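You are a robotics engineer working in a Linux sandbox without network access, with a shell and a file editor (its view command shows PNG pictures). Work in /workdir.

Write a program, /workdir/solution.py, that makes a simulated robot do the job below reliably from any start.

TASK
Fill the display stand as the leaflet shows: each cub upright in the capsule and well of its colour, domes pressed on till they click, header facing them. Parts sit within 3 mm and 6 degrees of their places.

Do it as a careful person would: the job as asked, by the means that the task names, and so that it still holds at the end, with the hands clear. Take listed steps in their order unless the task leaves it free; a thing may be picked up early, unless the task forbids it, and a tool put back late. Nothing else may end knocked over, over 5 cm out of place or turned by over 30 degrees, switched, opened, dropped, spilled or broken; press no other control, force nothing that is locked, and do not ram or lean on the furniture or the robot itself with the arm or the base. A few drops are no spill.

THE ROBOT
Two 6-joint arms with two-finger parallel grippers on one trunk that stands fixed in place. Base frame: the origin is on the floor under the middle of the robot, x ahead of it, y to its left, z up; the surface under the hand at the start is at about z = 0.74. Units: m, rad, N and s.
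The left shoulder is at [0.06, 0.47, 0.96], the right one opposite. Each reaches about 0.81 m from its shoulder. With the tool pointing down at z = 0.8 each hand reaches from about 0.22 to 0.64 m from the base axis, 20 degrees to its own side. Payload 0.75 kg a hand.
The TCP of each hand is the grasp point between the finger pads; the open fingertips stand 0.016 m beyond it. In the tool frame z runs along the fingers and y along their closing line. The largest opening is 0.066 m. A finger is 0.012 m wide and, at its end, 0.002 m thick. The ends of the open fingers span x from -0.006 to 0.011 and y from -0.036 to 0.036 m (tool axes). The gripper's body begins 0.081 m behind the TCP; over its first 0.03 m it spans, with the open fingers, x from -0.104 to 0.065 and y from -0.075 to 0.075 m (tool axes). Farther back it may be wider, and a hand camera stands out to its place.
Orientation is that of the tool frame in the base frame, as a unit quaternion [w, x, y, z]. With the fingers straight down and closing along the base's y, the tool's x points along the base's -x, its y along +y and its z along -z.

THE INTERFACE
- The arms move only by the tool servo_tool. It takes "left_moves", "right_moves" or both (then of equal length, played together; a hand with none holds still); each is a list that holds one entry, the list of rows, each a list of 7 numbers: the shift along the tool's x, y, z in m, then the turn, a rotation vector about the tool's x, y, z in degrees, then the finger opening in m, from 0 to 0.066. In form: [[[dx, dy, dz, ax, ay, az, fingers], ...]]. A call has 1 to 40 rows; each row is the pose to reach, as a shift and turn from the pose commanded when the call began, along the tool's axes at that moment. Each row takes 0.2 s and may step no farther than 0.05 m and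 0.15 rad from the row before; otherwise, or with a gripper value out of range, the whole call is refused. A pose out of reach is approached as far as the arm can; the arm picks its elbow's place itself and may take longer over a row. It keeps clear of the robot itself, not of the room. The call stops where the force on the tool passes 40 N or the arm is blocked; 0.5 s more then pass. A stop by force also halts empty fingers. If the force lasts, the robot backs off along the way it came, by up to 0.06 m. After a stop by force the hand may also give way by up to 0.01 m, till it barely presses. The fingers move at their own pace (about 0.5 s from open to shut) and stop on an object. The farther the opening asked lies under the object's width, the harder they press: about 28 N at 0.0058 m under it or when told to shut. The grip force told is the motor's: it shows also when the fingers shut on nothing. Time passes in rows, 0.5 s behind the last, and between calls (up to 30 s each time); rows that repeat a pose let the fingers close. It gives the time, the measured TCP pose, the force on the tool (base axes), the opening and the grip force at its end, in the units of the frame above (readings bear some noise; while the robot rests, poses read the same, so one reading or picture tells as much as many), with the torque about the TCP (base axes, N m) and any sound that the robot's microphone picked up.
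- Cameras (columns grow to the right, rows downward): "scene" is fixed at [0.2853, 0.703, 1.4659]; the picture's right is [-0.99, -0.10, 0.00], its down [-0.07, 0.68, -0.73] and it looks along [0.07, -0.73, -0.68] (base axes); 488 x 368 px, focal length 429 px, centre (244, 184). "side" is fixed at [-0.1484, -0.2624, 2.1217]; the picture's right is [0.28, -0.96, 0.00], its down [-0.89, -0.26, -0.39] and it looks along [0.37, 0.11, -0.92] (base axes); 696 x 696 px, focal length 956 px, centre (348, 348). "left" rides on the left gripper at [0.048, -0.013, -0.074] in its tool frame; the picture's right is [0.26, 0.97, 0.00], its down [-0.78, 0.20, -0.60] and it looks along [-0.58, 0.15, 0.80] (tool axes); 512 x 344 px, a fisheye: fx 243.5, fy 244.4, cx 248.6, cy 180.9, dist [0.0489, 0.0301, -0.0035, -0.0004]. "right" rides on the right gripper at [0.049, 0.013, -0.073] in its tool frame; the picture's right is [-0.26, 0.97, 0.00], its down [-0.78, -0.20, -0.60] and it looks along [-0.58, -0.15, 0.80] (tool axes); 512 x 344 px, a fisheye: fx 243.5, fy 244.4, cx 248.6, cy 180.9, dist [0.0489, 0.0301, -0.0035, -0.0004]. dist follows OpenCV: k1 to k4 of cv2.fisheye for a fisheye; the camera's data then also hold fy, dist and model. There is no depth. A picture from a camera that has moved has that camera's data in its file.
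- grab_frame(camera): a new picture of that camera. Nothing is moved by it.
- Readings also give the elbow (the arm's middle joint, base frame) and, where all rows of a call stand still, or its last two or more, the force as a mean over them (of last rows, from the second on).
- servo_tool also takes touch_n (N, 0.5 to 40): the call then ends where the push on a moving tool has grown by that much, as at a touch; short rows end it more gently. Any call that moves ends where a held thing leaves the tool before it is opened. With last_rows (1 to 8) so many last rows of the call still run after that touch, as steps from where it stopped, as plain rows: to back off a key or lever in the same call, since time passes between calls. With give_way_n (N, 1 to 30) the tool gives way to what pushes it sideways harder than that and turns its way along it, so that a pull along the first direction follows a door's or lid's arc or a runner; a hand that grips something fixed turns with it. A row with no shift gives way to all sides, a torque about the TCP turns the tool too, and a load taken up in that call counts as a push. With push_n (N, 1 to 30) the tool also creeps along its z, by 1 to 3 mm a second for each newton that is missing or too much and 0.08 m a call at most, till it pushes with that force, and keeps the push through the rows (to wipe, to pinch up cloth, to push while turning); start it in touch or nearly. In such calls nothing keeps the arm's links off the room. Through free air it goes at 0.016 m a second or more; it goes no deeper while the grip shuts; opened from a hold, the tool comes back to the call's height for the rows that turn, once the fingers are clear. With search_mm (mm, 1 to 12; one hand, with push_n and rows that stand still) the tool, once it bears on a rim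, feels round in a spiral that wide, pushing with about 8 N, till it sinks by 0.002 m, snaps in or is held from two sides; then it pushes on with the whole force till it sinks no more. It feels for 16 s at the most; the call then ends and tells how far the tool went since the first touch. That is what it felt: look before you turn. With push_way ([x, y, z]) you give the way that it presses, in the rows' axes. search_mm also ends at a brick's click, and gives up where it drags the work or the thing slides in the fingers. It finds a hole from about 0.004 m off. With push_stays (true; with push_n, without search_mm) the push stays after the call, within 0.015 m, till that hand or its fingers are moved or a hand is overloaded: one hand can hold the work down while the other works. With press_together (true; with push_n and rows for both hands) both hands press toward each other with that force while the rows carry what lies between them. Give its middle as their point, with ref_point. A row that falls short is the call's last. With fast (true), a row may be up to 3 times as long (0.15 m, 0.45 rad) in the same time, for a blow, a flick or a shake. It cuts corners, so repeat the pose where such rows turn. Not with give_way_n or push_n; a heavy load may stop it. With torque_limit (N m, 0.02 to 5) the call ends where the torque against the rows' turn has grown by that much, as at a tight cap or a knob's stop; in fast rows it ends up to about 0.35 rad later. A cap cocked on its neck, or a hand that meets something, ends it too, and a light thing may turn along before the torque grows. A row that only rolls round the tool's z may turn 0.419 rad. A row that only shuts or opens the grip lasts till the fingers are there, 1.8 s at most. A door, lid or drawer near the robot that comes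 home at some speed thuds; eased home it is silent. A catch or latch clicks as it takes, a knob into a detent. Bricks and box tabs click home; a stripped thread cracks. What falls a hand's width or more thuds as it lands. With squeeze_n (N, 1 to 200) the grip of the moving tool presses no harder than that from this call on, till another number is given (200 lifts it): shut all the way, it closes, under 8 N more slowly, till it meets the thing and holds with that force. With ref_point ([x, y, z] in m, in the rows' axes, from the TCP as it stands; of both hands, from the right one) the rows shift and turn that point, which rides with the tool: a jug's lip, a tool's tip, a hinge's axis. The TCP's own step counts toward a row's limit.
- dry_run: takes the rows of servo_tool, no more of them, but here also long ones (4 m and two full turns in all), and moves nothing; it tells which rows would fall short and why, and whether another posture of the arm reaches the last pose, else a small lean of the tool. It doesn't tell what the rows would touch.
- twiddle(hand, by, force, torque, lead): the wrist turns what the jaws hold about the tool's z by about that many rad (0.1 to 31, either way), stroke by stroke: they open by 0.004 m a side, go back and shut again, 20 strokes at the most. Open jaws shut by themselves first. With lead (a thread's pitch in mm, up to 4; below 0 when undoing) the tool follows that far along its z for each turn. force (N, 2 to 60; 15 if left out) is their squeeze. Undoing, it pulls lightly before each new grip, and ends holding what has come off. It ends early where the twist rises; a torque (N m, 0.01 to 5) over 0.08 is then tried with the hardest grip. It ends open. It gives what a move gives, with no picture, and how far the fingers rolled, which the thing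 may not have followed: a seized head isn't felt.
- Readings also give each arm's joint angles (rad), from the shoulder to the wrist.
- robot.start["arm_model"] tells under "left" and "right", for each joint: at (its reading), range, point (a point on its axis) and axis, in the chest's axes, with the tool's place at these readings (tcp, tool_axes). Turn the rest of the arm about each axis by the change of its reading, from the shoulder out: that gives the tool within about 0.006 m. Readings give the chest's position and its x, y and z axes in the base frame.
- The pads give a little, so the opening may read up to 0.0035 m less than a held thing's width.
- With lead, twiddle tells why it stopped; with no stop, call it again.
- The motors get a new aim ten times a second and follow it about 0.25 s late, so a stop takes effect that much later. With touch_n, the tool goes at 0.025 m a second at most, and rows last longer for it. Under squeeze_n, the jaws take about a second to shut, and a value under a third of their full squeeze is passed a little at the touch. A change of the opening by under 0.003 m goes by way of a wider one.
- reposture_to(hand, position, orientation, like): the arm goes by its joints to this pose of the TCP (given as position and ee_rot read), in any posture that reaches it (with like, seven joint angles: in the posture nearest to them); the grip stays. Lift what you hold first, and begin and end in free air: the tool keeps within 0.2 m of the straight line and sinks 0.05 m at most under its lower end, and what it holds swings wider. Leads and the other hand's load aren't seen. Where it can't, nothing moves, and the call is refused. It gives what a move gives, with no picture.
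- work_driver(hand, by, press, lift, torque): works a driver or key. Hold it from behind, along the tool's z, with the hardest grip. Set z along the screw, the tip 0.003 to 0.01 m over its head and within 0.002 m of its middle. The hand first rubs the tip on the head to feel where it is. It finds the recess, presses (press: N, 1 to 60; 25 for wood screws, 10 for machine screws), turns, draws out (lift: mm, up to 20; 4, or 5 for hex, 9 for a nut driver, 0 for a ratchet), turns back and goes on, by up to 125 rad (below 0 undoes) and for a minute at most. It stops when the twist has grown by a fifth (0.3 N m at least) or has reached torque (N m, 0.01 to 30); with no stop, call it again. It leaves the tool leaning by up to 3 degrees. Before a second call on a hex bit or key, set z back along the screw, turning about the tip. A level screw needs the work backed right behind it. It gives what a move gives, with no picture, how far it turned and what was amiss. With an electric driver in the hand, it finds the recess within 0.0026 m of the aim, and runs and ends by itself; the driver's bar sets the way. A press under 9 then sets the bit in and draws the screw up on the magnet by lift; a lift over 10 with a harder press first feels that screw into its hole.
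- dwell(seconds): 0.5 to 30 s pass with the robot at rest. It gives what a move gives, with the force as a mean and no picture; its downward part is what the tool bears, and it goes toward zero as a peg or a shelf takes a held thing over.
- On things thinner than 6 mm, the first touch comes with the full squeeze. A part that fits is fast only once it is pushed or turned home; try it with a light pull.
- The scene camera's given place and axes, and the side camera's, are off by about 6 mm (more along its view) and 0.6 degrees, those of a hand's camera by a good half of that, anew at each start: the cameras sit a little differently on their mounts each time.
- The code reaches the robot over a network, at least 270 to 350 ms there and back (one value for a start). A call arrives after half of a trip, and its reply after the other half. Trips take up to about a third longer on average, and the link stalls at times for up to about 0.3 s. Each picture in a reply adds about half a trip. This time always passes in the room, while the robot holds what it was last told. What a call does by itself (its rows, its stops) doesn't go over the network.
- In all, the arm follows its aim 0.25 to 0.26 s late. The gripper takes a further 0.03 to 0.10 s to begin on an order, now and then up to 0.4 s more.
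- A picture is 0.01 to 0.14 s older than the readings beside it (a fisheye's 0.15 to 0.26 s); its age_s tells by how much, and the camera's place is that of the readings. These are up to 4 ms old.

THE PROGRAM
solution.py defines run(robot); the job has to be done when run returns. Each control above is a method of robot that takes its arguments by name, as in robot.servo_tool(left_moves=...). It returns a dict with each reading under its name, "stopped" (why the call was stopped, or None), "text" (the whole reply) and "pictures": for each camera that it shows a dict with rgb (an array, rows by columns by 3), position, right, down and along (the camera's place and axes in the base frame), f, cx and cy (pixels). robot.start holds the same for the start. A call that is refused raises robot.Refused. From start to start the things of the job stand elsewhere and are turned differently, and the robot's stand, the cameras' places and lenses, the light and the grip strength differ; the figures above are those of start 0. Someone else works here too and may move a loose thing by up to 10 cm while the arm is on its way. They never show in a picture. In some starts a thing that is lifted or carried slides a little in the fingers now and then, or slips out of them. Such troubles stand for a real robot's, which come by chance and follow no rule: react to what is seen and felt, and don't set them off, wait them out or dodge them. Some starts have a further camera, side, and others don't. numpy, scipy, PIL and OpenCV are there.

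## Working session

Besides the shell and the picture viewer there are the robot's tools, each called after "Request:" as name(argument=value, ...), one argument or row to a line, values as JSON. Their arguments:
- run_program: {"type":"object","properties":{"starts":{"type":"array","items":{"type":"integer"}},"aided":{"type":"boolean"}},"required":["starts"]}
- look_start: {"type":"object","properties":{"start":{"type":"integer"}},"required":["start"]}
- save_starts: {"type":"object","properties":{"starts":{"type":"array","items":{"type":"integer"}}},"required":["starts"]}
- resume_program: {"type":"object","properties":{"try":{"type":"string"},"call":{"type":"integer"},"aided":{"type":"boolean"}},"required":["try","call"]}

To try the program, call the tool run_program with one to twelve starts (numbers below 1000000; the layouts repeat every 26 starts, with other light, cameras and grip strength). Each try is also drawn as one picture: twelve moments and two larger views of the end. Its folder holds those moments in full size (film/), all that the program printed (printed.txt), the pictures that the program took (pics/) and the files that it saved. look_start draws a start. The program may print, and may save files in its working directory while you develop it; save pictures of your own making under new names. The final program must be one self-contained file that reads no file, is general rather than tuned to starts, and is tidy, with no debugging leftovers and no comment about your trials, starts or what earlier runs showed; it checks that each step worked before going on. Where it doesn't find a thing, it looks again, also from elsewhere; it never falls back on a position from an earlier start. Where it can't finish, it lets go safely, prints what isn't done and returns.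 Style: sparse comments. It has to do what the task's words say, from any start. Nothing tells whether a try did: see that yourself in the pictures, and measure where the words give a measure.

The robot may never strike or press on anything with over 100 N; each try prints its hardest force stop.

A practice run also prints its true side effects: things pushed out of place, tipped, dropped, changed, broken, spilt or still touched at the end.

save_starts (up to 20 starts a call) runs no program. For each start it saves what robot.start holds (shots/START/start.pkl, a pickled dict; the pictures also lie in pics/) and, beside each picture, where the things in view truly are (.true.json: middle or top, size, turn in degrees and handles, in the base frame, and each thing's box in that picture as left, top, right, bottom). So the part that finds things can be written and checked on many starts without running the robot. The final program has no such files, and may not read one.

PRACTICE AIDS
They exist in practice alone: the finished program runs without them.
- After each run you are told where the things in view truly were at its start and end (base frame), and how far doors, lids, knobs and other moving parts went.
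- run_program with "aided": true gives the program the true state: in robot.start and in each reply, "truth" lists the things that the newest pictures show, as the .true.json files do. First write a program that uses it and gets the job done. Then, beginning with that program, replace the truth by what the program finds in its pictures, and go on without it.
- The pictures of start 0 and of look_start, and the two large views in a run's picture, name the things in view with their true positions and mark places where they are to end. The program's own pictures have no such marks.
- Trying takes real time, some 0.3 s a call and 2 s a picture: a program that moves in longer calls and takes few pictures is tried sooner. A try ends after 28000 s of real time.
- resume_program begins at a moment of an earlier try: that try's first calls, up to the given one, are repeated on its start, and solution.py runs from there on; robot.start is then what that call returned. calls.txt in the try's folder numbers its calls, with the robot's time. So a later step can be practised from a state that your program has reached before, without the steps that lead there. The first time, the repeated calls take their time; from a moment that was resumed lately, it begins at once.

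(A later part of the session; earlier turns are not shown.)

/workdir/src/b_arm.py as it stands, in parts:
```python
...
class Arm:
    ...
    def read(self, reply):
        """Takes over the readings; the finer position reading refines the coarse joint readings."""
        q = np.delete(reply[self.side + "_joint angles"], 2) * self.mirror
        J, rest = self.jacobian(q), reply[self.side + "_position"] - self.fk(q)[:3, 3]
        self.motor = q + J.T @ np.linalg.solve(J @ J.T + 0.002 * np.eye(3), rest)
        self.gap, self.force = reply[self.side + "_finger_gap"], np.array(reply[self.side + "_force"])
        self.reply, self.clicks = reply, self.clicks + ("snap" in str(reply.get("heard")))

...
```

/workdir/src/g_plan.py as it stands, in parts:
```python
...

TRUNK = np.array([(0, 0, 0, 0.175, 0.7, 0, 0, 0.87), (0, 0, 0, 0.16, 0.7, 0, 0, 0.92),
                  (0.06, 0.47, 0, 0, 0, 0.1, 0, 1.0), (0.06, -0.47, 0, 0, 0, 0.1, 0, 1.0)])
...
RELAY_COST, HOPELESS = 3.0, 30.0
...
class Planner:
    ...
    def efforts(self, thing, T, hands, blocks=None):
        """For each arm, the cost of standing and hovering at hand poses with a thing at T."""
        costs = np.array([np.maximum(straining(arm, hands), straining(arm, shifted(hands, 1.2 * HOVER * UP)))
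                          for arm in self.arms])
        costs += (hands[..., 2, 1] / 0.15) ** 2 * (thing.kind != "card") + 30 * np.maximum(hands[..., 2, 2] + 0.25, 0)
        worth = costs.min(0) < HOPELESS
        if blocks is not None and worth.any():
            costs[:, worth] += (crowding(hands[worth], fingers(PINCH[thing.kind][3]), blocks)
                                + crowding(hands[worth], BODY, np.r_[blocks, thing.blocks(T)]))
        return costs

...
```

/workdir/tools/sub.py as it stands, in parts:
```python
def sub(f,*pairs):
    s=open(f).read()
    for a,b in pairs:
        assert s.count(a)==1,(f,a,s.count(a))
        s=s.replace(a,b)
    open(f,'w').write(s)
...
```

```bash
cd /workdir; sed -n 1,80p src/i_job.py; cat src/h_scene.py
```

```text
# ---------------------------------------------------------------- the job

# Hand poses for looking over the table, mirrored for the right arm: x, y, z, heading and lean in degrees.
SURVEY = [(0.26, 0.50, 1.03, 0, 0), (0.40, 0.48, 1.05, 10, 5), (0.54, 0.40, 1.07, -20, 20), (0.46, 0.30, 1.04, -95, 10),
          (0.44, 0.10, 1.07, -15, 20), (0.36, 0.12, 1.04, -130, 0), (0.24, 0.08, 1.0, 0, 0), (0.28, 0.22, 1.0, -60, 20),
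          (0.30, 0.10, 1.02, 45, 0)]
# The least and the most that the fingers read when they hold a part.
GAPS = {"insert": (0.048, 0.057), "cup": (0.04, 0.052), "cub": (0.014, 0.029), "dome": (0.042, 0.053), "card": (0.0006, 0.006)}
# How far a mounted part may be measured from its place: mm sideways and in height, degrees of tilt and of turn.
ALLOWED = {"insert": (1.8, 2.5, 1.5, 1.2), "cup": (2, 2.5, 4, 360), "cub": (2.5, 3.5, 5, 5), "dome": (3.5, 6, 6, 360),
           "card": (2.5, 3, 4, 1.5)}
# The height over its seat at which a part is lined up, and within how many degrees of tilt and of turn.
LINE_UP = {"insert": (0.011, 1.5, 0.6), "cup": (0.012, 3, 360), "cub": (0.007, 2.5, 1.5), "dome": (0.009, 2.5, 360),
           "card": (0.036, 1.2, 0.6)}
# How many mm a lowered part may be beside and above its seat when it is let go.
LET_GO = {"insert": (2, 3), "cup": (3, 4), "cub": (1.7, 4), "dome": (3.5, 7), "card": (4.5, 5)}
LONG = ("insert", "card")


class Job:
    def __init__(self, robot):
        self.robot, self.scene, self.observer = robot, Scene(), None
        self.arms = [Arm(robot, side) for side in ("left", "right")]
        self.planner = Planner(self.arms, self.scene.things)
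        for arm in self.arms:
            view = View(robot.start["pictures"][arm.side], arm)
            find_mount(arm, [view])
            arm.white = view.white

    def look(self, arm):
        view = View(self.robot.grab_frame(camera=arm.side)["pictures"][arm.side], arm, arm.white)
        if arm.held:
            arm.held.T = arm.tcp @ arm.held.in_hand
        return view

    def other(self, arm):
        return self.arms[arm is self.arms[0]]

    def gripping(self, arm):
        return arm.held and GAPS[arm.held.kind][0] < arm.gap < GAPS[arm.held.kind][1]

    def check_grip(self, arm):
        if arm.held and not self.gripping(arm):
            raise Trouble(f"the {arm.held} is not in the {arm.side} hand")

    def travel(self, arm, goal, opening=None):
        for _ in range(3):
            arrived = arm.follow(self.planner.route(arm, goal, opening or 0), opening)
            if not arrived:
                arm.grip(None)
            self.check_grip(arm)
            if arrived or norm(arm.miss(goal)[0]) < 0.01:
                return
            arm.nudge(0.02 * UP)
        arm.failed.append(goal)
        raise Trouble(f"the {arm.side} arm was stopped on its way")

    def rise(self, arm, height=HOVER):
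        start = arm.tcp
        arm.steer(shifted(start, 0.014 * UP))
        arm.steer(shifted(start, height * UP), turning=True)
        self.check_grip(arm)

    def park(self, arm):
        goal = pose((0.26, 0.5 * arm.sign, 1.03), pointing(0.0))
        if norm(arm.tcp[:3, 3] - goal[:3, 3]) > 0.06:
            self.travel(arm, goal)

    def survey(self, variation=0):
        """Pictures of the whole table; each variation takes them from other places."""
        views = []
        for arm in self.arms:
            self.park(arm)
        for arm in self.arms:
            for (x, y, z, heading, lean), change in zip(SURVEY, NOISE[9 * variation:] * (variation > 0)):
                self.travel(arm, pose((x + 0.015 * change[0], (y + 0.04 * change[1]) * arm.sign, z),
                                      pointing((heading + 20 * change[2]) * arm.sign * DEG, lean * DEG)))
                views.append(self.look(arm))


# ---------------------------------------------------------------- what is where

LEAST_SCORE = {"stand": 0.45, "insert": 0.65, "card": 0.62, "cup tray": 0.5, "cub tray": 0.55, "leaflet": 0.55,
               "cup": 0.7, "cub": 0.4, "dome": 0.8}
# The share of a thing's edges that fit when its pose is beyond doubt, and below which it isn't there.
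SURE = {"stand": 0.6, "insert": 0.6, "cup": 0.6, "cub": 0.68, "dome": 0.5, "card": 0.5}
LEAST_SHARE = {"stand": 0.35, "insert": 0.4, "cup": 0.35, "cub": 0.5, "dome": 0.33, "card": 0.35}
RESTING, ASKEW = prior((10, 10, 3), (0.7, 0.7, 9)), prior((10, 10, 5), (12, 12, 12))
# How freely a part sits in the hand, in mm and degrees along the tool's axes, and the angles it may swing by.
# A dome's outline says nothing of its tilt.
IN_HAND = {"insert": ((3, 1.5, 2), (0.7, 3, 0.7), range(-8, 9, 4)), "cup": ((3, 1.5, 2), (3, 4, 3), range(-30, 31, 10)),
           "cub": ((3, 1.5, 2), (3, 4, 3), range(-30, 31, 10)), "dome": ((3, 1.5, 2), (0.1, 0.1, 0.1), [0]),
           "card": ((4, 0.2, 4), (0.1, 4, 0.1), range(-20, 21, 4))}
# Heights of the seats over the insert's underside.
SEAT = {"cup": 0.006, "cub": 0.010, "dome": 0.0245}


class Scene:
    def __init__(self):
        self.stand, self.insert, self.card, self.holder = map(Thing, ("stand", "insert", "card", "holder"))
        self.cups, self.cubs, self.domes = ([Thing(kind, colour) for colour in COLOURS] for kind in SEAT)
        self.trays, self.leaflet = [Thing("cup tray"), Thing("cub tray")], Thing("leaflet")
        self.parts = [self.insert, *self.cups, *self.cubs, *self.domes, self.card]
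        self.things = [self.stand, *self.parts, self.holder, *self.trays, self.leaflet]
        self.stand.mounted = True

    def place_of(self, thing):
        """Where a part belongs, in the stand's frame."""
        if thing is self.card:
            return pose((0, 0.036, 0.008))
        recess = pose((0, -0.0112, 0.008))
        return recess if thing is self.insert else shifted(recess, well(thing.colour) + SEAT[thing.kind] * UP)

    def floor(self, point):
        """The height of the table or tray under a point."""
        inside = [room_beside(point, tray.footprint()) < 0 for tray in self.trays if tray.T is not None]
        return TABLE + 0.004 * np.any(inside)

    def free_cells(self, thing):
        """The cells that no other thing takes up and where this one has not been looked for in vain."""
        free = (CELLS[..., 0] > 0.55) if thing is self.leaflet else (CELLS[..., 0] > 0.17)
        for other in self.things:
            if other.T is not None and other is not thing and other not in (*self.trays, self.holder):
                room = 0.11 if thing is self.leaflet else 0.012
                free = free & (room_beside(CELLS, other.footprint())[..., 0] > room * (not thing.kind.endswith("tray")))
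        for point in thing.absent:
            free = free & (norm(CELLS - point[:2], axis=-1) > 0.025)
        return free

    def find(self, chart, things, near=None):
        """Places things on the chart, the clearest of each kind first. Those that don't show are left without a pose."""
        allowed = True if near is None else norm(CELLS - near[:2], axis=-1) < 0.18
        for kind in LEAST_SCORE:
            wanted = [thing for thing in things if thing.kind == kind]
            for thing in wanted:
                thing.T = None
            while wanted:
                matches = [(*chart.match(thing, allowed & self.free_cells(thing)), thing) for thing in wanted]
                score, T, thing = max(matches, key=lambda match: match[0])
                wanted.remove(thing)
                if score > LEAST_SCORE[kind]:
                    thing.T = shifted(T, (self.floor(T[:3, 3]) - TABLE) * (kind in CLOUDS) * UP)
        if self.stand in things and self.stand.T is not None:
            views = sorted(chart.views, key=lambda view: norm(view.pose[:3, 3] - self.stand.T[:3, 3]))
            views = [view for view in views if in_view(view, self.stand) > 0.7][:5]
            self.stand.T = max(turned(self.stand.T, (0, 180)),
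                               key=lambda T: sum(sight(view, stand_edges, T)[1] for view in views))
        if self.card in things and self.card.T is not None:
            self.holder.T = shifted(self.card.T, -0.006 * UP)

    def shape_of(self, things):
        """The edges of things that nothing hides, as one body in the frame of the first."""
        T = things[0].T
        solid = [thing for thing in self.things if thing.T is not None and thing.kind != "dome"]
        blocks = [np.concatenate([other.blocks() for other in solid if other is not thing] + [TRUNK]) for thing in things]

        def shape(eye):
            edges = []
            for thing, others in zip(things, blocks):
                relative = inv(T) @ thing.T
                for edge in thing.edges(apply(inv(relative), eye)):
                    edges.append(edge.only(~hidden(apply(thing.T, edge.points), apply(T, eye), others)).moved(relative))
            return joined(edges)

        return shape

    def measure(self, things, view, weights, poses=None, span=0.0):
        """Fits things, as one body, to a picture, beginning at the likeliest of some poses of the first.
        Returns that thing's pose and the share of the edges that fit."""
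        shape, poses, fits = self.shape_of(things), [things[0].T] if poses is None else poses, []
        for start in (search(view, shape, poses, span) if span else poses)[:1 + min(len(poses) // 6, 5)]:
            no_spin = np.r_[0, 0, 0, start[:3, 2]] * 500 * (things[0].kind in ROUND)
            fits.append(fit([view], [shape], [start], [np.vstack([weights, no_spin])])[0][:2])
        return max(fits, key=lambda result: result[1])

    def guesses(self, thing, known):
        """Ever wider guesses at how a loose thing lies: poses, and how firmly to keep to them."""
        seat = self.stand.T @ self.place_of(thing)
        at_seat = thing.kind in CLOUDS and norm((thing.middle() - seat[:3, 3])[:2]) < 0.025
        floor = seat[2, 3] if at_seat else self.floor(thing.middle())
        turns = [0] if known or thing.kind in ROUND else range(0, 360, 15) if thing.kind == "cub" else range(-6, 7, 3)
        if tilt_of(thing.T) < 3 * DEG:
            yield turned(thing.resting(rz(yaw_of(thing.T)), floor), turns), RESTING
        yield turned(thing.T, [0] if thing.kind in ROUND else (-6, 0, 6)), ASKEW
        if thing.kind in CLOUDS and not known and at_seat:
            yield [seat @ pose(0.002 * UP, turn(tilt * DEG * way) @ rz(spin * DEG)) for tilt in (16, 32, 48)
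                   for way in around(12) for spin in ((-30, 0, 30) if thing.kind == "cub" else [0])], ASKEW
        elif thing.kind in CLOUDS and not known:
            spins = range(0, 360, 45) if thing.kind == "cub" else [0]
            tilts = (0, 85) if thing.kind == "cub" else (0, 25, 60, 95, 135, 180)
            yield [thing.resting(rz(yaw * DEG) @ ry(tilt * DEG) @ rz(spin * DEG), floor) for tilt in tilts
                   for yaw in range(0, 360, 20) for spin in (spins if tilt else [0])], ASKEW

    def see_loose(self, thing, view, known=False):
        """Measures a thing near where it is thought, or known, to be. False if it isn't there."""
        best = (None, LEAST_SHARE[thing.kind] - 0.05)
        for poses, weights in self.guesses(thing, known):
            T, share = self.measure([thing], view, weights, poses, 0.006 if known else 0.018)
            best = (T, share) if share > best[1] + 0.05 else best
            if share > SURE[thing.kind] or thing.kind == "dome" and share > LEAST_SHARE["dome"]:
                break
        if best[0] is not None:
            thing.T = best[0]
        return best[0] is not None

    def see_card(self, view):
        """Measures the card from its front or back. False if it isn't there."""
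        T, share = self.measure([self.card], view, prior((10, 10, 5), (4, 4, 8)), turned(self.card.T, (-6, 0, 6)), 0.018)
        if share > LEAST_SHARE["card"]:
            self.card.T = T
        return share > LEAST_SHARE["card"]

    @property
    def display(self):
        return [member for member in (self.stand, self.insert, *self.cups) if member.mounted]

    def move_display(self, T):
        change = T @ inv(self.stand.T)
        for thing in self.things:
            if thing.mounted:
                thing.T = change @ thing.T

    def see_display(self, view, doubt, thing=None):
        """Measures the stand and what is mounted on it, lastly the cup that a thing goes into.
        doubt is how many mm off it may be. False if it isn't there."""
        T, share = self.measure(self.display, view, prior((doubt, doubt, min(doubt, 5)), (1, 1, doubt / 2)),
                                turned(levelled(self.stand.T), np.array([-1, 0, 1]) * doubt / 8), 0.0012 * doubt)
        if share < LEAST_SHARE["stand"]:
            return False
        self.move_display(T)
        if thing and thing.kind in ("cub", "dome"):
            cup = self.cups[COLOURS.index(thing.colour)]
            T, share = self.measure([cup], view, prior((0.7, 0.7, 0.4), (0.1, 0.1, 0.1)))
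            if share > LEAST_SHARE["cup"]:
                self.move_display(shifted(self.stand.T, T[:3, 3] - cup.T[:3, 3]))
        return True

    def register(self, view):
        """Corrects a picture's place by the display in it."""
        T, share = self.measure(self.display, view, prior((10, 10, 6), (1, 1, 2)), span=0.015)
        if share > LEAST_SHARE["stand"]:
            view.correction = self.stand.T @ inv(T)

    def see_against_display(self, thing, views, weights):
        """Measures a long part and the display together, in pictures from two sides. False if they don't show."""
        (stand, share, _), (T, own_share, _) = fit(
            views, [self.shape_of(self.display), self.shape_of([thing])], [levelled(self.stand.T), thing.T],
            [prior((5, 5, 5), (0.4, 0.4, 2)), weights])
        if share < LEAST_SHARE["stand"] or own_share < LEAST_SHARE[thing.kind]:
            return False
        self.move_display(stand)
        thing.T = T
        return True

    def see_held(self, arm, view):
        """Measures how a thing sits between the fingers, where it may have slid. False if it can't be made out."""
        thing, hand = arm.held, arm.tcp
        shifts, turns, slides = IN_HAND[thing.kind]
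        weights = prior(shifts, turns, hand[:3, :3])
        if thing is self.card:
            thing.T = hand @ squared(thing.in_hand)
        T, share = self.measure([thing], view, weights)
        if share < SURE[thing.kind]:
            pad = pose((0.003, 0, 0.013))
            slid = [hand @ pad @ pose((0, 0, z), ry(angle * DEG)) @ inv(hand @ pad) @ thing.T
                    for z in (0, 0.004) for angle in slides]
            T, share = max((T, share), self.measure([thing], view, weights / 1.5, slid, 0.0075),
                           key=lambda result: result[1] + 0.1 * (result[0] is T))
        if share > LEAST_SHARE[thing.kind]:
            thing.T, thing.in_hand = T, inv(hand) @ T
        return share > LEAST_SHARE[thing.kind]
```

```bash
cd /workdir; cat src/e_shapes.py src/c_view.py; cat tools/mk.sh tools/mock.py exp/hooks.py exp/e11.py
```

```text
# ---------------------------------------------------------------- the parts
# Each part's frame lies under its middle, with z up and the display's front towards -y.

PITCH = 0.068
INSERT = np.array([0.102, 0.027, 0.014])
STAND = 0.001 * np.array([[(-110, -44.4, 0), (110, 44.4, 8)], [(-107.7, -43.8, 8), (107.7, 21.2, 13)],
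                          [(-106.7, 29, 8), (-90, 43, 38)], [(90, 29, 8), (106.7, 43, 38)]])
CUP = lathe([(0.0247 * np.sqrt(1 - ((z - 0.02) / 0.022) ** 2), z) for z in np.linspace(0, 0.0183, 12)] + [(0.0204, 0.0233)])
DOME = lathe([(0.025, 0)] + [(0.025 * np.cos(a), 0.005 + 0.025 * np.sin(a)) for a in np.linspace(0, np.pi / 2, 16)])
CARD = np.array([0.1, 0.0015, 0.11])
HEAD = np.array([0, 0, 0.0229])
FLOWER = np.array([0, 0, 0.0344])
# Head, snout, ears, arms and feet, then the body, then the flower: centre and radii.
CUB = 0.001 * np.array(
    [(0, 0, 22.9, 12.1, 10, 10.7), (0, -9.7, 20, 3.8, 1.8, 2.6)]
    + [(s * x, *rest) for s in (-1, 1) for x, *rest in
       ((10.1, 0, 28.7, 2.5, 1.9, 3), (8, -0.8, 9.1, 2.1, 2.2, 2.5), (4.5, -5.3, 2.3, 2.5, 2.6, 2.1))]
    + [(0, 0, 6, 6.3, 5.8, 7), (0, 0, 34.4, 4, 4, 2.2)]
    + [(-3.4 * y, 3.4 * x, 34.4, 2.9, 2.9, 2.2) for x, y, _ in around(5)])
# A colour fades into shade this far inside the true outline.
FADING = {"pink": 0.0, "blue": 0.00045, "yellow": 0.00045}


def well(colour):
    return np.array([(COLOURS.index(colour) - 1) * PITCH, 0, 0])


def stand_edges(eye):
    return [box_outline("no red", STAND, eye, 0.005, 8), box_outline("green", STAND, eye, 0.015, 5)]


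def insert_edges(eye):
    x, y, z = INSERT
    edges = []
    for colour in COLOURS:
        edges += [circle(colour, well(colour) + z * UP, 0.0244, 40, "ridge"),
                  circle(colour, well(colour) + 0.006 * UP, 0.0127, 20)]
    for s in (-1, 1):
        edges += [straight("light", (-x, s * y, z), (x, s * y, z), (0, s, 0), 30, 0.03),
                  straight("light", (s * x, -y, z), (s * x, y, z), (s, 0, 0), 10)]
    return joined(edges)


def cup_edges(colour, eye, seated):
    """In its well, a cup's outline is lost in the well's ring of the same colour."""
    lip = [circle("dark", 0.0237 * UP, 0.0196, 48), circle("light", 0.0233 * UP, 0.02045, 48, "ridge")]
    return lip if seated else lip + [outline(colour, CUP, eye, 60)]


def cub_edges(colour, eye):
    names = np.array([colour] * 8 + [""] + ["purple"] * 6)
    return lumps_outline(names, CUB[:, :3], CUB[:, 3:] - FADING[colour] * (names == colour)[:, None], eye)


def dome_edges(eye):
    return [outline("glass", 0.975 * DOME, eye, 90)]


def card_edges(eye):
    x, y, z = CARD
    return [box_outline("no blue", np.array([[(-x, -y, 0), (x, y, z)]]), eye, 0.004, 1, "step")]


def rim(x, y):
    return [(s * (x - 6), 0, 6, y, 0, 16) for s in (-1, 1)] + [(0, s * (y - 6), x, 6, 0, 16) for s in (-1, 1)]


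# Upright blocks that enclose each kind of thing: x, y, half length, half width, rounding and top, in mm.
BLOCKS = {
    "stand": [(0, 0, 110, 44.4, 0, 8), (0, -11.3, 107.7, 32.5, 0, 13), (-98.4, 36, 8.4, 7, 0, 38),
              (98.4, 36, 8.4, 7, 0, 38)],
    "insert": [(0, 0, 102, 27, 0, 14)],
    "cup": [(0, 0, 0, 0, 24.5, 23)],
    "cub": [(0, 0, 0, 0, 12.5, 37)],
    "dome": [(0, 0, 0, 0, 25, 15), (0, 0, 0, 0, 22, 23), (0, 0, 0, 0, 16, 30)],
    "card": [(0, 0, 100, 2, 0, 110)],
    "holder": [(0, 0, 60, 26, 0, 24)],
    "leaflet": [(0, 0, 215, 100 - 16 * k, 0, 45 * (k + 1)) for k in range(6)],
    "cup tray": rim(100, 135),
    "cub tray": rim(95, 55),
}
ROUND = ("cup", "dome")
CLOUDS = {"cup": CUP, "dome": DOME,
          "cub": (CUB[:, None, :3] + CUB[:, None, 3:] * unit(np.array(list(np.ndindex(3, 3, 3))) - 1.0)).reshape(-1, 3)}


class Thing:
    def __init__(self, kind, colour="", T=None):
        self.kind, self.colour, self.T = kind, colour, T
        self.sizes = 0.001 * np.array(BLOCKS[kind])
        self.in_hand, self.mounted, self.clicked, self.absent = None, False, False, []

    def __str__(self):
        return f"{self.colour} {self.kind}".strip()

    def edges(self, eye):
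        if self.kind == "cup":
            return cup_edges(self.colour, eye, self.mounted)
        if self.kind == "cub":
            return cub_edges(self.colour, eye)
        return {"stand": stand_edges, "insert": insert_edges, "dome": dome_edges, "card": card_edges}[self.kind](eye)

    @property
    def height(self):
        return self.sizes[:, 5].max()

    @property
    def reach(self):
        """How far the thing extends from its upright axis."""
        return (norm(np.abs(self.sizes[:, :2]) + self.sizes[:, 2:4], axis=1) + self.sizes[:, 4]).max()

    def middle(self, T=None):
        return apply(self.T if T is None else T, self.height / 2 * UP)

    def blocks(self, T=None):
        """Rows of x, y, yaw, half length, half width, rounding, bottom and top."""
        T = self.T if T is None else T
        if tilt_of(T) > 25 * DEG and self.kind in CLOUDS:
            x, y, z = self.middle(T)
            return np.array([(x, y, 0, 0, 0, max(self.reach, self.height / 2), z - self.reach, z + self.reach)])
        rows = []
        for x, y, length, width, rounding, top in self.sizes:
            x, y, z = apply(T, (x, y, top / 2))
            rows.append((x, y, yaw_of(T), length, width, rounding, z - top / 2, z + top / 2))
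        return np.array(rows)

    def footprint(self):
        half = (np.abs(self.sizes[:, :2]) + self.sizes[:, 2:4]).max(0)
        return np.array([(*self.middle()[:2], yaw_of(self.T), *half, self.sizes[0, 4], TABLE, TABLE + self.height)])

    def resting(self, rot, floor):
        """The thing with other axes, its middle over the same spot and its lowest point on the floor."""
        T = pose(self.middle() - rot[:, 2] * self.height / 2, rot)
        return shifted(T, (floor - apply(T, CLOUDS.get(self.kind, [0 * UP]))[:, 2].min()) * UP)

    def underside(self):
        if self.kind in CLOUDS:
            return np.r_[self.reach * around(12), self.reach * around(12) + self.height * UP]
        length, width = self.sizes[0, 2:4]
        return np.array(list(itertools.product(np.linspace(-length, length, 15), (-width, 0, width), [0])))


# ---------------------------------------------------------------- pictures

def camera_pose(picture):
    u, _, v = np.linalg.svd(np.c_[picture["right"], picture["down"], picture["along"]])
    return pose(picture["position"], u @ v)


def sample(image, uv, how=cv2.INTER_LINEAR):
    points = np.asarray(uv, np.float32).reshape(-1, 2)
    padded = np.zeros((-(-len(points) // 1024) * 1024 or 1024, 2), np.float32)
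    padded[:len(points)] = points
    out = cv2.remap(image, padded.reshape(-1, 1024, 2), None, how, borderMode=cv2.BORDER_REPLICATE)
    return out.reshape((-1,) + image.shape[2:])[:len(points)].reshape(uv.shape[:-1] + image.shape[2:])


class Lens:
    def __init__(self, picture):
        self.size = np.array(picture["rgb"].shape[1::-1])
        self.focal = np.array([picture["f"], picture.get("fy", picture["f"])])
        self.centre = np.array([picture["cx"], picture["cy"]])
        self.fisheye = picture.get("model") == "fisheye"
        if self.fisheye:
            self.angles = np.linspace(0, 1.6, 1601)
            self.radii = self.angles * np.polyval(np.r_[picture["dist"][::-1], 1], self.angles ** 2)

    def project(self, points):
        if not self.fisheye:
            return self.centre + self.focal * points[..., :2] / np.maximum(points[..., 2:], 1e-6)
        off = np.hypot(points[..., 0], points[..., 1]) + 1e-12
        radius = np.interp(np.arctan2(off, points[..., 2]), self.angles, self.radii)
        return self.centre + self.focal * points[..., :2] * (radius / off)[..., None]

    def rays(self, uv):
        xy = (np.asarray(uv, float) - self.centre) / self.focal
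        radius = norm(xy, axis=-1, keepdims=True) + 1e-12
        angle = np.interp(radius, self.radii, self.angles) if self.fisheye else np.arctan(radius)
        return np.concatenate([np.sin(angle) * xy / radius, np.cos(angle)], -1)

    def inside(self, uv):
        within = ((uv > 1) & (uv < self.size - 2)).all(-1)
        return within & (norm(uv - self.centre, axis=-1) < 1.12 * self.focal[0])


HUES = {"pink": 336, "blue": 214, "yellow": 47, "green": 145, "purple": 283}
COLOURS = ("pink", "blue", "yellow")
CHROMA = np.array([[1, 0], [-0.5, 0.866], [-0.5, -0.866]], np.float32)
# Two convex pieces of a finger: x, distance outside the opening, z.
FINGER = 0.001 * np.array([
    [(-1.5, 0, 16.4), (8.3, 0, 16.4), (8.3, 2.3, 16.4), (-1.5, 2.3, 16.4),
     (-27, 6, -56), (23, 6, -56), (23, 33, -56), (-27, 33, -56)],
    [(19, 5, -36), (19, 24, -36), (29, 5, -47), (29, 26, -47), (31, 6, -54), (31, 28, -54),
     (-27, 6, -70), (24, 40, -70)]])


def finger_points(points, gap, side):
    return (np.asarray(points) + (0, gap / 2, 0)) * (1, side, 1)


class View:
    """One picture, white-balanced on the grey table, with the place it was taken from."""

    def __init__(self, picture, arm=None, white=None):
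        self.lens, self.arm, self.given, self.cache = Lens(picture), arm, camera_pose(picture), {}
        self.correction = np.eye(4)
        if arm:
            self.gap, self.motor = arm.gap, arm.ik(self.given @ inv(arm.given_mount))
            if np.abs(self.motor - arm.motor).max() > 0.01:
                self.motor = arm.motor
        self.white = self.table_colour(picture["rgb"]) if white is None else white
        self.rgb = picture["rgb"].astype(np.float32) / self.white.astype(np.float32)

    @property
    def pose(self):
        return self.correction @ self.arm.fk(self.motor + self.arm.offset) @ self.arm.mount if self.arm else self.given

    def project(self, points):
        return self.lens.project(apply(inv(self.pose), points))

    def on_level(self, uv, z):
        camera = self.pose
        rays = self.lens.rays(uv) @ camera[:3, :3].T
        return camera[:3, 3] + rays * ((z - camera[2, 3]) / np.minimum(rays[..., 2], -1e-3))[..., None]

    def table_colour(self, rgb):
        x, y = np.meshgrid(np.arange(0.22, 0.7, 0.01), np.arange(-0.5, 0.55, 0.01))
        uv = self.project(np.stack([x, y, 0 * x + TABLE], -1).reshape(-1, 3))
        pixels = sample(rgb.astype(np.float32), uv[self.clear(uv)]) + 1
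        pixels = pixels[pixels.sum(1) > np.percentile(pixels.sum(1), 35)]
        return np.median(pixels / pixels.mean(1, keepdims=True), 0) * np.percentile(pixels.mean(1), 35)

    def clear(self, uv):
        """Which picture points are neither outside nor behind the fingers."""
        if self.arm and "fingers" not in self.cache:
            mask = np.zeros(self.lens.size[::-1], np.uint8)
            s = np.linspace(0, 1, 7)[:, None, None, None]
            for piece, side in itertools.product(FINGER, (-1, 1)):
                corners = apply(inv(self.arm.mount), finger_points(piece, self.gap, side))
                chords = self.lens.project(s * corners + (1 - s) * corners[:, None]).round().astype(np.int32)
                for i, j, k in itertools.combinations(range(len(piece)), 3):
                    cv2.fillPoly(mask, [np.r_[chords[:, i, j], chords[:, j, k], chords[:, k, i]]], 255)
            self.cache["fingers"] = cv2.dilate(mask, np.ones((5, 5), np.uint8))
        inside = self.lens.inside(uv)
        return inside & (sample(self.cache["fingers"], uv) < 128) if self.arm else inside

    def image(self, name, blur=0):
        """How much each pixel shows of a colour, of light, of darkness or of a dome's bluish haze."""
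        if (name, blur) not in self.cache:
            light = self.rgb.mean(-1)
            if blur:
                image = cv2.GaussianBlur(self.image(name), (0, 0), blur)
            elif name in HUES:
                chroma = self.rgb @ (CHROMA @ rz(HUES[name] * DEG)[:2, :2]).astype(np.float32)
                image = np.maximum(chroma[..., 0] - np.abs(chroma[..., 1]), 0) / (cv2.blur(light, (25, 25)) + 0.25)
            elif name == "glass":
                tint = (self.rgb - light[..., None]) / (light[..., None] + 0.1) - np.float32([-0.05, 0.02, 0.03])
                image = np.minimum(light, 0.65) - 0.2 * np.log(norm(cv2.GaussianBlur(tint, (0, 0), 0.8), axis=-1) + 0.03)
            else:
                image = {"light": light, "dark": -light, "no red": -self.rgb[..., 0], "no blue": -self.rgb[..., 2]}[name]
            self.cache[name, blur] = image
        return self.cache[name, blur]
#!/bin/bash
# mk.sh layouts: mock on two cores
export OMP_NUM_THREADS=1; cd /workdir; a=(); b=(); k=0
for i in "$@"; do if ((k++%2)); then b+=($i); else a+=($i); fi; done
python3 tools/mock.py "${a[@]}" > v/o1.txt 2>&1 & python3 tools/mock.py "${b[@]}" > v/o2.txt 2>&1; wait; cat v/o1.txt v/o2.txt | grep -v '^done$' | uniq -c | cut -c6-260
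# mock.py layouts...: runs the job on a perfect kinematic robot with true poses in place of pictures
exec(open('/workdir/tools/lib.py').read())
exec(open('/workdir/exp/truth_things.py').read())
import time,traceback,os,copy
def note(*a): pass
class Refused(Exception): pass
def full_truth(i):
    T=truth(i); names={t['name'] for t in T}
    for f in glob.glob('/workdir/runs/*_start*/log.pkl'):
        r=f.split('/')[-2]
        if int(r[:3])>=12 and int(r.split('start')[1])%26==i%26 and not {'leaflet','cub tray','capsule tray'}<=names:
            for t in alltruth(r):
                if t['name'] not in names: T.append(t); names.add(t['name'])
    return T
class Mock:
    Refused=Refused
    def __init__(s,i):
        s.start=start(i); s.arms={h:Arm(s,h) for h in('left','right')}; s.gap={h:OPEN for h in s.arms}; s.held={h:None for h in s.arms}; s.n=0; s.rows=0; s.worst={}
        f='/workdir/v/truth%d.pkl'%i
        if not os.path.exists(f): pickle.dump(full_truth(i),open(f,'wb'))
        s.tt=pickle.load(open(f,'rb')); s.world=things_from(s.tt)
        for t in s.world:
            if t.kind=='cub' and [u for u in s.tt if u['name']==str(t)][0]['tilt']>45: t.T=t.resting(rz(yaw_of(t.T))@rx(-83*DEG),TABLE)
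    def grab_frame(s,camera): s.n+=1; return {'pictures':{camera:None}}
    def servo_tool(s,**k):
        s.n+=1; text=''; heard=None
        for h,a in s.arms.items():
            if h+'_moves' not in k: continue
            rows=np.array(k[h+'_moves'][0]); T0=a.command; s.rows+=len(rows)
            d=np.diff(np.r_[np.zeros((1,7)),rows],axis=0)
            assert len(rows)<=40 and norm(d[:,:3],axis=1).max()<=.05 and norm(d[:,3:6],axis=1).max()<=8.6
            for r in rows:
                a.command=T0@twist(np.r_[r[:3],r[3:6]*DEG]); a.motor=a.ik(a.command)
                if norm((a.fk(a.motor)-a.command)[:3,3])>.004: text='out of reach'
                s.worst['slack']=min(s.worst.get('slack',9),float(a.slack(a.command)))
                if s.held[h]: s.held[h][0].T=a.command@s.held[h][1]
            if text: a.command=a.fk(a.motor)
            o=rows[-1,6]
            if s.held[h] and o>s.gap[h]:
                t=s.held[h][0]; s.held[h]=None; t.T=shifted(t.T,(0.003 if t.T[2,3]>TABLE+.002 else TABLE-t.T[2,3])*UP)
            if not s.held[h]:
                s.gap[h]=o
                for t in s.world:
                    if t.kind in PINCH and o<PINCH[t.kind][2]:
                        p=apply(inv(t.T)@a.command,(0.003,0,0.012))-PINCH[t.kind][0]*UP
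                        if t.kind in('card','insert'): p[0]=0
                        if norm(p)<.008: s.held={k:None if v and v[0] is t else v for k,v in s.held.items()}; s.held[h]=(t,squared(inv(a.command)@t.T) if t.kind=='card' else inv(a.command)@t.T); s.gap[h]=PINCH[t.kind][2]-.001; break
            if s.held[h] and s.held[h][0].kind=='dome' and any(c.kind=='cup' and norm((c.T-s.held[h][0].T)[:3,3])<.018 for c in s.world): heard='snap'
        o={'stopped':None,'text':text,'heard':heard}
        for h,a in s.arms.items():
            o.update({h+'_joint angles':np.insert(a.motor*a.mirror,2,0),h+'_position':a.fk(a.motor)[:3,3],h+'_finger_gap':s.gap[h],h+'_force':[0,0,0]})
        return o
    def true(s,th):
        same=[t for t in s.world if t.kind==th.kind and t.colour in('',th.colour)]
        if th.T is None:
            same=[t for t in same if not any(o.kind==th.kind and o.T is not None and norm((o.T-t.T)[:2,3])<.01 for o in s.job.scene.things)]
            return same[0] if same else None
        return min(same,key=lambda t:norm((t.T-th.T)[:3,3]))
class DummyView:
    def __init__(s,p,arm=None,white=None): s.white=None; s.arm=arm; s.pose=arm.tcp@arm.mount
View=DummyView; find_mount=lambda *a:None; calibrate=lambda *a:None; Chart=lambda v:v
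Arm.band=property(lambda s:np.full(6,1e-5))
Arm.command_for=lambda s,w,rot:pose(s.command[:3]@s.tip-rot@s.tip[:3]+w,rot)
def find(s,chart,things,near=None):
    for t in things: t.T=None
    for t in things:
        w=R.true(t); t.T=None if w is None else w.T.copy()
Scene.see_against_display=lambda s,t,v,w:(setattr(t,'T',R.true(t).T.copy()),True)[1]
def measure(s,things,views,weights,poses=None,span=0):
    T=R.true(things[0]).T.copy()
    if things[0].kind in ROUND: T=pose(T[:3,3],things[0].T[:3,:3])
    if things[0].mounted: T=things[0].T
    return T,0.9
Scene.find=find; Scene.measure=measure
_init=Job.__init__
def init(s,r): r.job=s; _init(s,r)
Job.__init__=init
_nl=Planner.next_leg
def nl(s,t,*a):
    leg=_nl(s,t,*a); R.legs.append('%s%s%s%.0f'%(t.colour[:1],t.kind[:3],leg.arm.side[0].upper(),leg.cost)); R.__dict__.setdefault('notes',[]).extend(['%.0f/%.0f'%(np.degrees(np.arctan2(-leg.hold[2,0],-leg.hold[2,2])),np.degrees(np.arcsin(abs(leg.hold[0,1]))))]*(t.kind=='cub'))
    if leg.cost>10 and os.environ.get('WHY'):
        pick,place=(s.ends(t,T,s.blocks(t,T)) for T in (t.T,a[0])); H=t.T@leg.hold; bl=s.blocks(t,t.T)
        near=sorted((room_beside(t.middle(),o.blocks()).min(),str(o)) for o in s.things if o is not t and o.T is not None)[:2]
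        print('  %s at %s pick %.0f place %.0f | lean %.0f slack %.2f strain %.0f fing %.0f body %.0f'%(t,t.middle().round(3),pick.min(),place.min(),np.degrees(np.arctan2(-leg.hold[2,0],-leg.hold[2,2])),leg.arm.slack(shifted(H,.054*UP)),straining(leg.arm,shifted(H,.054*UP)),crowding(H[None],fingers(PINCH[t.kind][3]),bl)[0],crowding(H[None],BODY,bl)[0]),' '.join('%s %.0f'%(n,d*1000) for d,n in near))
    return leg
Planner.next_leg=nl
if os.path.exists('/workdir/tools/mock_more.py'): exec(open('/workdir/tools/mock_more.py').read())
for i in [int(a) for a in sys.argv[1:]]:
    R=Mock(i); R.legs=[]; t=time.time()
    try: (globals().get('run') or work)(R)
    except Exception: print('\n'.join(l for l in traceback.format_exc().split('\n') if not l.startswith('    '))[-300:])
    print(i,'n',R.n,'slack %.2f'%R.worst['slack'],' '.join(l for l in R.legs if not l[-1] in '0123' or l[-2].isdigit()),'legs',len(R.legs),'%.0fs'%(time.time()-t),*R.__dict__.get('notes',[]))


import pickle,time,traceback,sys
LOG=[]
class Spy:
    def __init__(s,robot): s.robot=robot; s.Refused=robot.Refused; s.start=robot.start; s.n=0; s.truth=robot.start.get('truth'); s.t=0
    def __getattr__(s,name):
        def call(**k):
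            o=getattr(s.robot,name)(**k); s.n+=1; s.t=o.get('time',s.t)
            if o.get('truth'): s.truth=o['truth']
            who=[f.name for f in traceback.extract_stack()[:-1] if f.name not in('send','nudge','<lambda>','look','run','<module>')][-3:]
            if name=='grab_frame': s.pic=o
            else:
                extra=[l for l in o['text'].split('\n') if not l.startswith(('time','left_','right_','chest'))]
                LOG.append(dict(k='call',n=s.n,name=name,who=who,opt={a:b for a,b in k.items() if 'moves' not in a},o={a:b for a,b in o.items() if a not in('pictures','truth')}))
            return o
        return call
def _state(job): return [(t.kind,t.colour,None if t.T is None else t.T.copy(),t.mounted) for t in job.scene.things]
_look=Job.look
def look(self,arm):
    v=_look(self,arm); o=self.robot.pic
    LOG.append(dict(k='pic',n=self.robot.n,h=arm.side,cam=arm.side,q=arm.motor,off=arm.offset.copy(),tag=[f.name for f in traceback.extract_stack()[:-1] if f.name not in('<lambda>',)][-1],pic=o['pictures'][arm.side],g=arm.gap,truth=o.get('truth'),state=_state(self),held=self.scene.things.index(arm.held) if arm.held else None,force=arm.force))
    v.n=self.robot.n
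    return v
Job.look=look
_measure=Scene.measure
def measure(self,things,views,*a,**k):
    T0=things[0].T.copy(); r=_measure(self,things,views,*a,**k)
    LOG.append(dict(k='fit',n=getattr(views,"n",0),who=traceback.extract_stack()[-2].name,what=str(things[0]),i=self.things.index(things[0]),T0=T0,T=r[0],share=r[1],rest=r[2:]))
    return r
Scene.measure=measure
_steer=Arm.steer
def steer(self,goal,*a,**k):
    r=_steer(self,goal,*a,**k); d,w=self.miss(goal)
    LOG.append(dict(k='steer',n=self.robot.n,h=self.side,d=d,w=w,ok=r,gap=self.gap,force=self.force,who=traceback.extract_stack()[-2].name))
    return r
Arm.steer=steer
def note(*a): LOG.append(dict(k='note',text=' '.join(map(str,a))))
_print=print
def print(*a): note(*a); _print(*a)
def logged(main,robot):
    LOG.append(dict(k='start',start=robot.start)); t0=time.process_time(); spy=Spy(robot)
    try: main(spy)
    except Exception: print('\n'.join(l for l in traceback.format_exc().split('\n') if not l.startswith('    '))[-400:])
    finally:
        _print('calls',spy.n,'cpu %.0f'%(time.process_time()-t0),'t',spy.t); pickle.dump(LOG,open('log.pkl','wb'))
_send=Arm.send
def send(self,*a,**k):
    before=self.motor; r=_send(self,*a,**k)
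    LOG.append(dict(k='send',n=self.robot.n,h=self.side,c=self.ik(self.command),q=self.motor,q0=before,ok=r,who=[f.name for f in traceback.extract_stack()[:-1]][-3:]))
    return r
Arm.send=send
_sad=Scene.see_against_display
def sad(self,thing,views,w):
    r=_sad(self,thing,views,w)
    for v in views:
        for t in (self.stand,thing):
            LOG.append(dict(k='fit',n=v.n,who='joint',what=str(t)+' J',i=self.things.index(t),T0=t.T,T=inv(v.correction)@t.T,share=float(r),rest=()))
    return r
Scene.see_against_display=sad
_run=run
def run(robot): logged(_run,robot)
```

```bash
cd /workdir; cat tools/sub.py; python3 - <<'E'
exec(open('tools/sub.py').read())
sub('src/g_plan.py','(0, 0, 0, 0.175, 0.7, 0, 0, 0.87)','(0, 0, 0, 0.175, 0.7, 0, 0, 0.83)')
sub('src/g_plan.py','''        if blocks is not None and worth.any():
''','''        costs[:, ~worth] += 30 * HOPELESS
        if blocks is not None and worth.any():
''')
E
WHY=1 tools/mk.sh 0 8 9 16 17 18 22 23 25
```

```text
def sub(f,*pairs):
    s=open(f).read()
    for a,b in pairs:
        assert s.count(a)==1,(f,a,s.count(a))
        s=s.replace(a,b)
    open(f,'w').write(s)
def between(f,a,b,new):
    s=open(f).read(); i=s.index(a); j=s.index(b,i) if b else len(s)
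    open(f,'w').write(s[:i]+new+s[j:])
 1   yellow cub at [0.379 0.318 0.749] pick 3 place 0 | lean 60 slack 0.11 strain 1 fing 0 body 0 cub tray 42 holder 169
 1 0 n 393 slack 0.01 bcubL4 ycubL19 legs 14 42s -22/0 -22/0 -22/0 -22/0 60/80 -30/0
 1   pink cub at [0.63  0.001 0.758] pick 3 place 0 | lean 53 slack 0.06 strain 1 fing 0 body 1 stand 71 insert 100
 1   card at [0.643 0.186 0.801] pick 6 place 0 | lean 5 slack -0.09 strain 6 fing 0 body 0 holder -25 cub tray 118
 1 9 n 371 slack -0.09 pcubR19 ycubL4 carL33 legs 13 48s 53/30 -22/0 -38/0 -22/0 -22/0
 1   pink cub at [0.734 0.187 0.758] pick 33 place 0 | lean -45 slack -0.11 strain 33 fing 309 body 454 holder 46 card 68
 1   card at [0.663 0.146 0.801] pick 0 place 0 | lean -40 slack -0.00 strain 2 fing 0 body 0 holder -24 cub tray 138
 1 17 n 399 slack -0.14 pcubL39 bcubL4 ycubL4 carL18 legs 14 69s -45/0 -22/0 -22/0 -22/0 -30/0 -30/0
 1   yellow cub at [0.764 0.267 0.758] pick 9 place 0 | lean 45 slack -0.07 strain 5 fing 0 body 3 holder 124 card 146
 1   yellow dome at [ 0.34 -0.07  0.75] pick 33 place 2 | lean -45 slack -0.17 strain 35 fing 193 body 9095 stand 111 insert 135
 1   card at [0.615 0.273 0.801] pick 0 place 0 | lean 20 slack -0.00 strain 2 fing 0 body 0 holder -24 cub tray 68
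 1 22 n 415 slack -0.18 insR5 ycupR6 pcubL5 bcubL5 ycubL25 ycubL4 ydomR8 ydomL38 carL18 legs 15 80s -38/80 -38/80 45/80 -38/90
 1   insert at [0.232 0.008 0.747] pick 33 place 0 | lean 40 slack -0.04 strain 3 fing 3205 body 112583 stand 92 pink dome 157
 1 25 n 332 slack -0.11 insR35 ycubL4 legs 11 45s -30/90 -15/90 -22/10
 1 the yellow cup is not in the left hand
 1   blue cub at [0.63  0.333 0.758] pick 23 place 0 | lean -22 slack 0.10 strain 1 fing 0 body 22 holder 52 card 74
 1   pink dome at [ 0.31 -0.03  0.75] pick 33 place 0 | lean -15 slack -0.13 strain 34 fing 193 body 0 cup tray 70 stand 117
 1 8 n 391 slack -0.13 bcubL31 pdomR4 pdomL34 legs 14 44s -22/0 -22/50 -22/0 -22/0
 1   insert at [ 0.24  -0.025  0.747] pick 33 place 0 | lean -35 slack -0.03 strain 3 fing 692 body 18404 stand 66 cub tray 141
 1 16 n 357 slack -0.10 insL34 pcubL4 bcubL4 carL5 legs 11 61s 30/0 -38/90 -15/0
 1   insert at [ 0.247 -0.054  0.747] pick 33 place 0 | lean -40 slack 0.06 strain 1 fing 39 body 1401 stand 111 blue cup 140
 1 18 n 349 slack -0.12 insR35 bcubL6 legs 12 46s -38/0 -22/90 -22/0 -30/0
 1   yellow dome at [0.593 0.065 0.755] pick 33 place 0 | lean -22 slack -0.11 strain 33 fing 243 body 1493 stand 54 insert 60
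 1 23 n 341 slack -0.10 bcupR4 ydomL33 legs 12 49s -22/90 -30/0 -15/0Traceback (most recent call last):
  File "<stdin>", line 2, in <module>
  File "<string>", line 3, in sub
ValueError: too many values to unpack (expected 2)
```

```bash
cd /workdir; python3 - <<'E'
exec(open('tools/sub.py').read())
sub('src/g_plan.py',('(0, 0, 0, 0.175, 0.7, 0, 0, 0.87)','(0, 0, 0, 0.175, 0.7, 0, 0, 0.83)'),('''        if blocks is not None and worth.any():
''','''        costs[:, ~worth] += 30 * HOPELESS
        if blocks is not None and worth.any():
'''))
E
WHY=1 tools/mk.sh 8 16 17 18 22 23 25
```

```text
 1 the yellow cup is not in the left hand
 1   blue cub at [0.63  0.333 0.758] pick 23 place 0 | lean -22 slack 0.10 strain 1 fing 0 body 22 holder 52 card 74
 1   pink dome at [ 0.31 -0.03  0.75] pick 193 place 0 | lean -15 slack 0.42 strain 0 fing 193 body 0 cup tray 70 stand 117
 1 8 n 392 slack 0.04 bcubL31 pdomR4 pdomL193 legs 14 48s -22/0 -22/50 -22/0 -22/0
 1   pink cub at [0.734 0.187 0.758] pick 455 place 0 | lean -45 slack 0.06 strain 1 fing 170 body 283 holder 46 card 68
 1   card at [0.663 0.146 0.801] pick 0 place 0 | lean -40 slack -0.00 strain 2 fing 0 body 0 holder -24 cub tray 138
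 1 17 n 398 slack -0.07 pcubL464 bcubL4 ycubL4 carL18 legs 14 62s -45/30 -22/0 -22/0 -22/0 -30/0 -30/0
 1   yellow cub at [0.764 0.267 0.758] pick 9 place 0 | lean 45 slack -0.07 strain 5 fing 0 body 3 holder 124 card 146
 1   yellow dome at [ 0.34 -0.07  0.75] pick 193 place 2 | lean -38 slack 0.36 strain 0 fing 193 body 0 stand 111 insert 135
 1   card at [0.615 0.273 0.801] pick 0 place 0 | lean 20 slack -0.00 strain 2 fing 0 body 0 holder -24 cub tray 68
 1 22 n 415 slack -0.09 insR5 ycupR6 pcubL5 bcubL5 ycubL25 ycubL4 ydomR8 ydomL197 carL18 legs 15 71s -38/80 -38/80 45/80 -38/90
 1   insert at [0.232 0.008 0.747] pick 933 place 0 | lean 40 slack -0.04 strain 3 fing 3205 body 112583 stand 92 pink dome 157
 1 25 n 332 slack -0.11 insR935 ycubL4 legs 11 38s -22/90 -15/90 -22/10
 1   insert at [ 0.24  -0.025  0.747] pick 308 place 0 | lean -10 slack 0.42 strain 0 fing 233 body 75 stand 66 cub tray 141
 1 16 n 372 slack 0.04 insR318 bcubL4 carL5 legs 12 55s -22/0 -38/90 -15/0
 1 18 n 332 slack 0.00 insR8 bcubR5 legs 11 44s -38/0 -30/40 -30/0
 1   yellow dome at [0.593 0.065 0.755] pick 97 place 0 | lean -22 slack -0.08 strain 5 fing 0 body 91 stand 54 insert 60
 1 23 n 345 slack -0.07 bcupR4 ydomL97 legs 12 41s -22/90 -30/0 -15/0
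```

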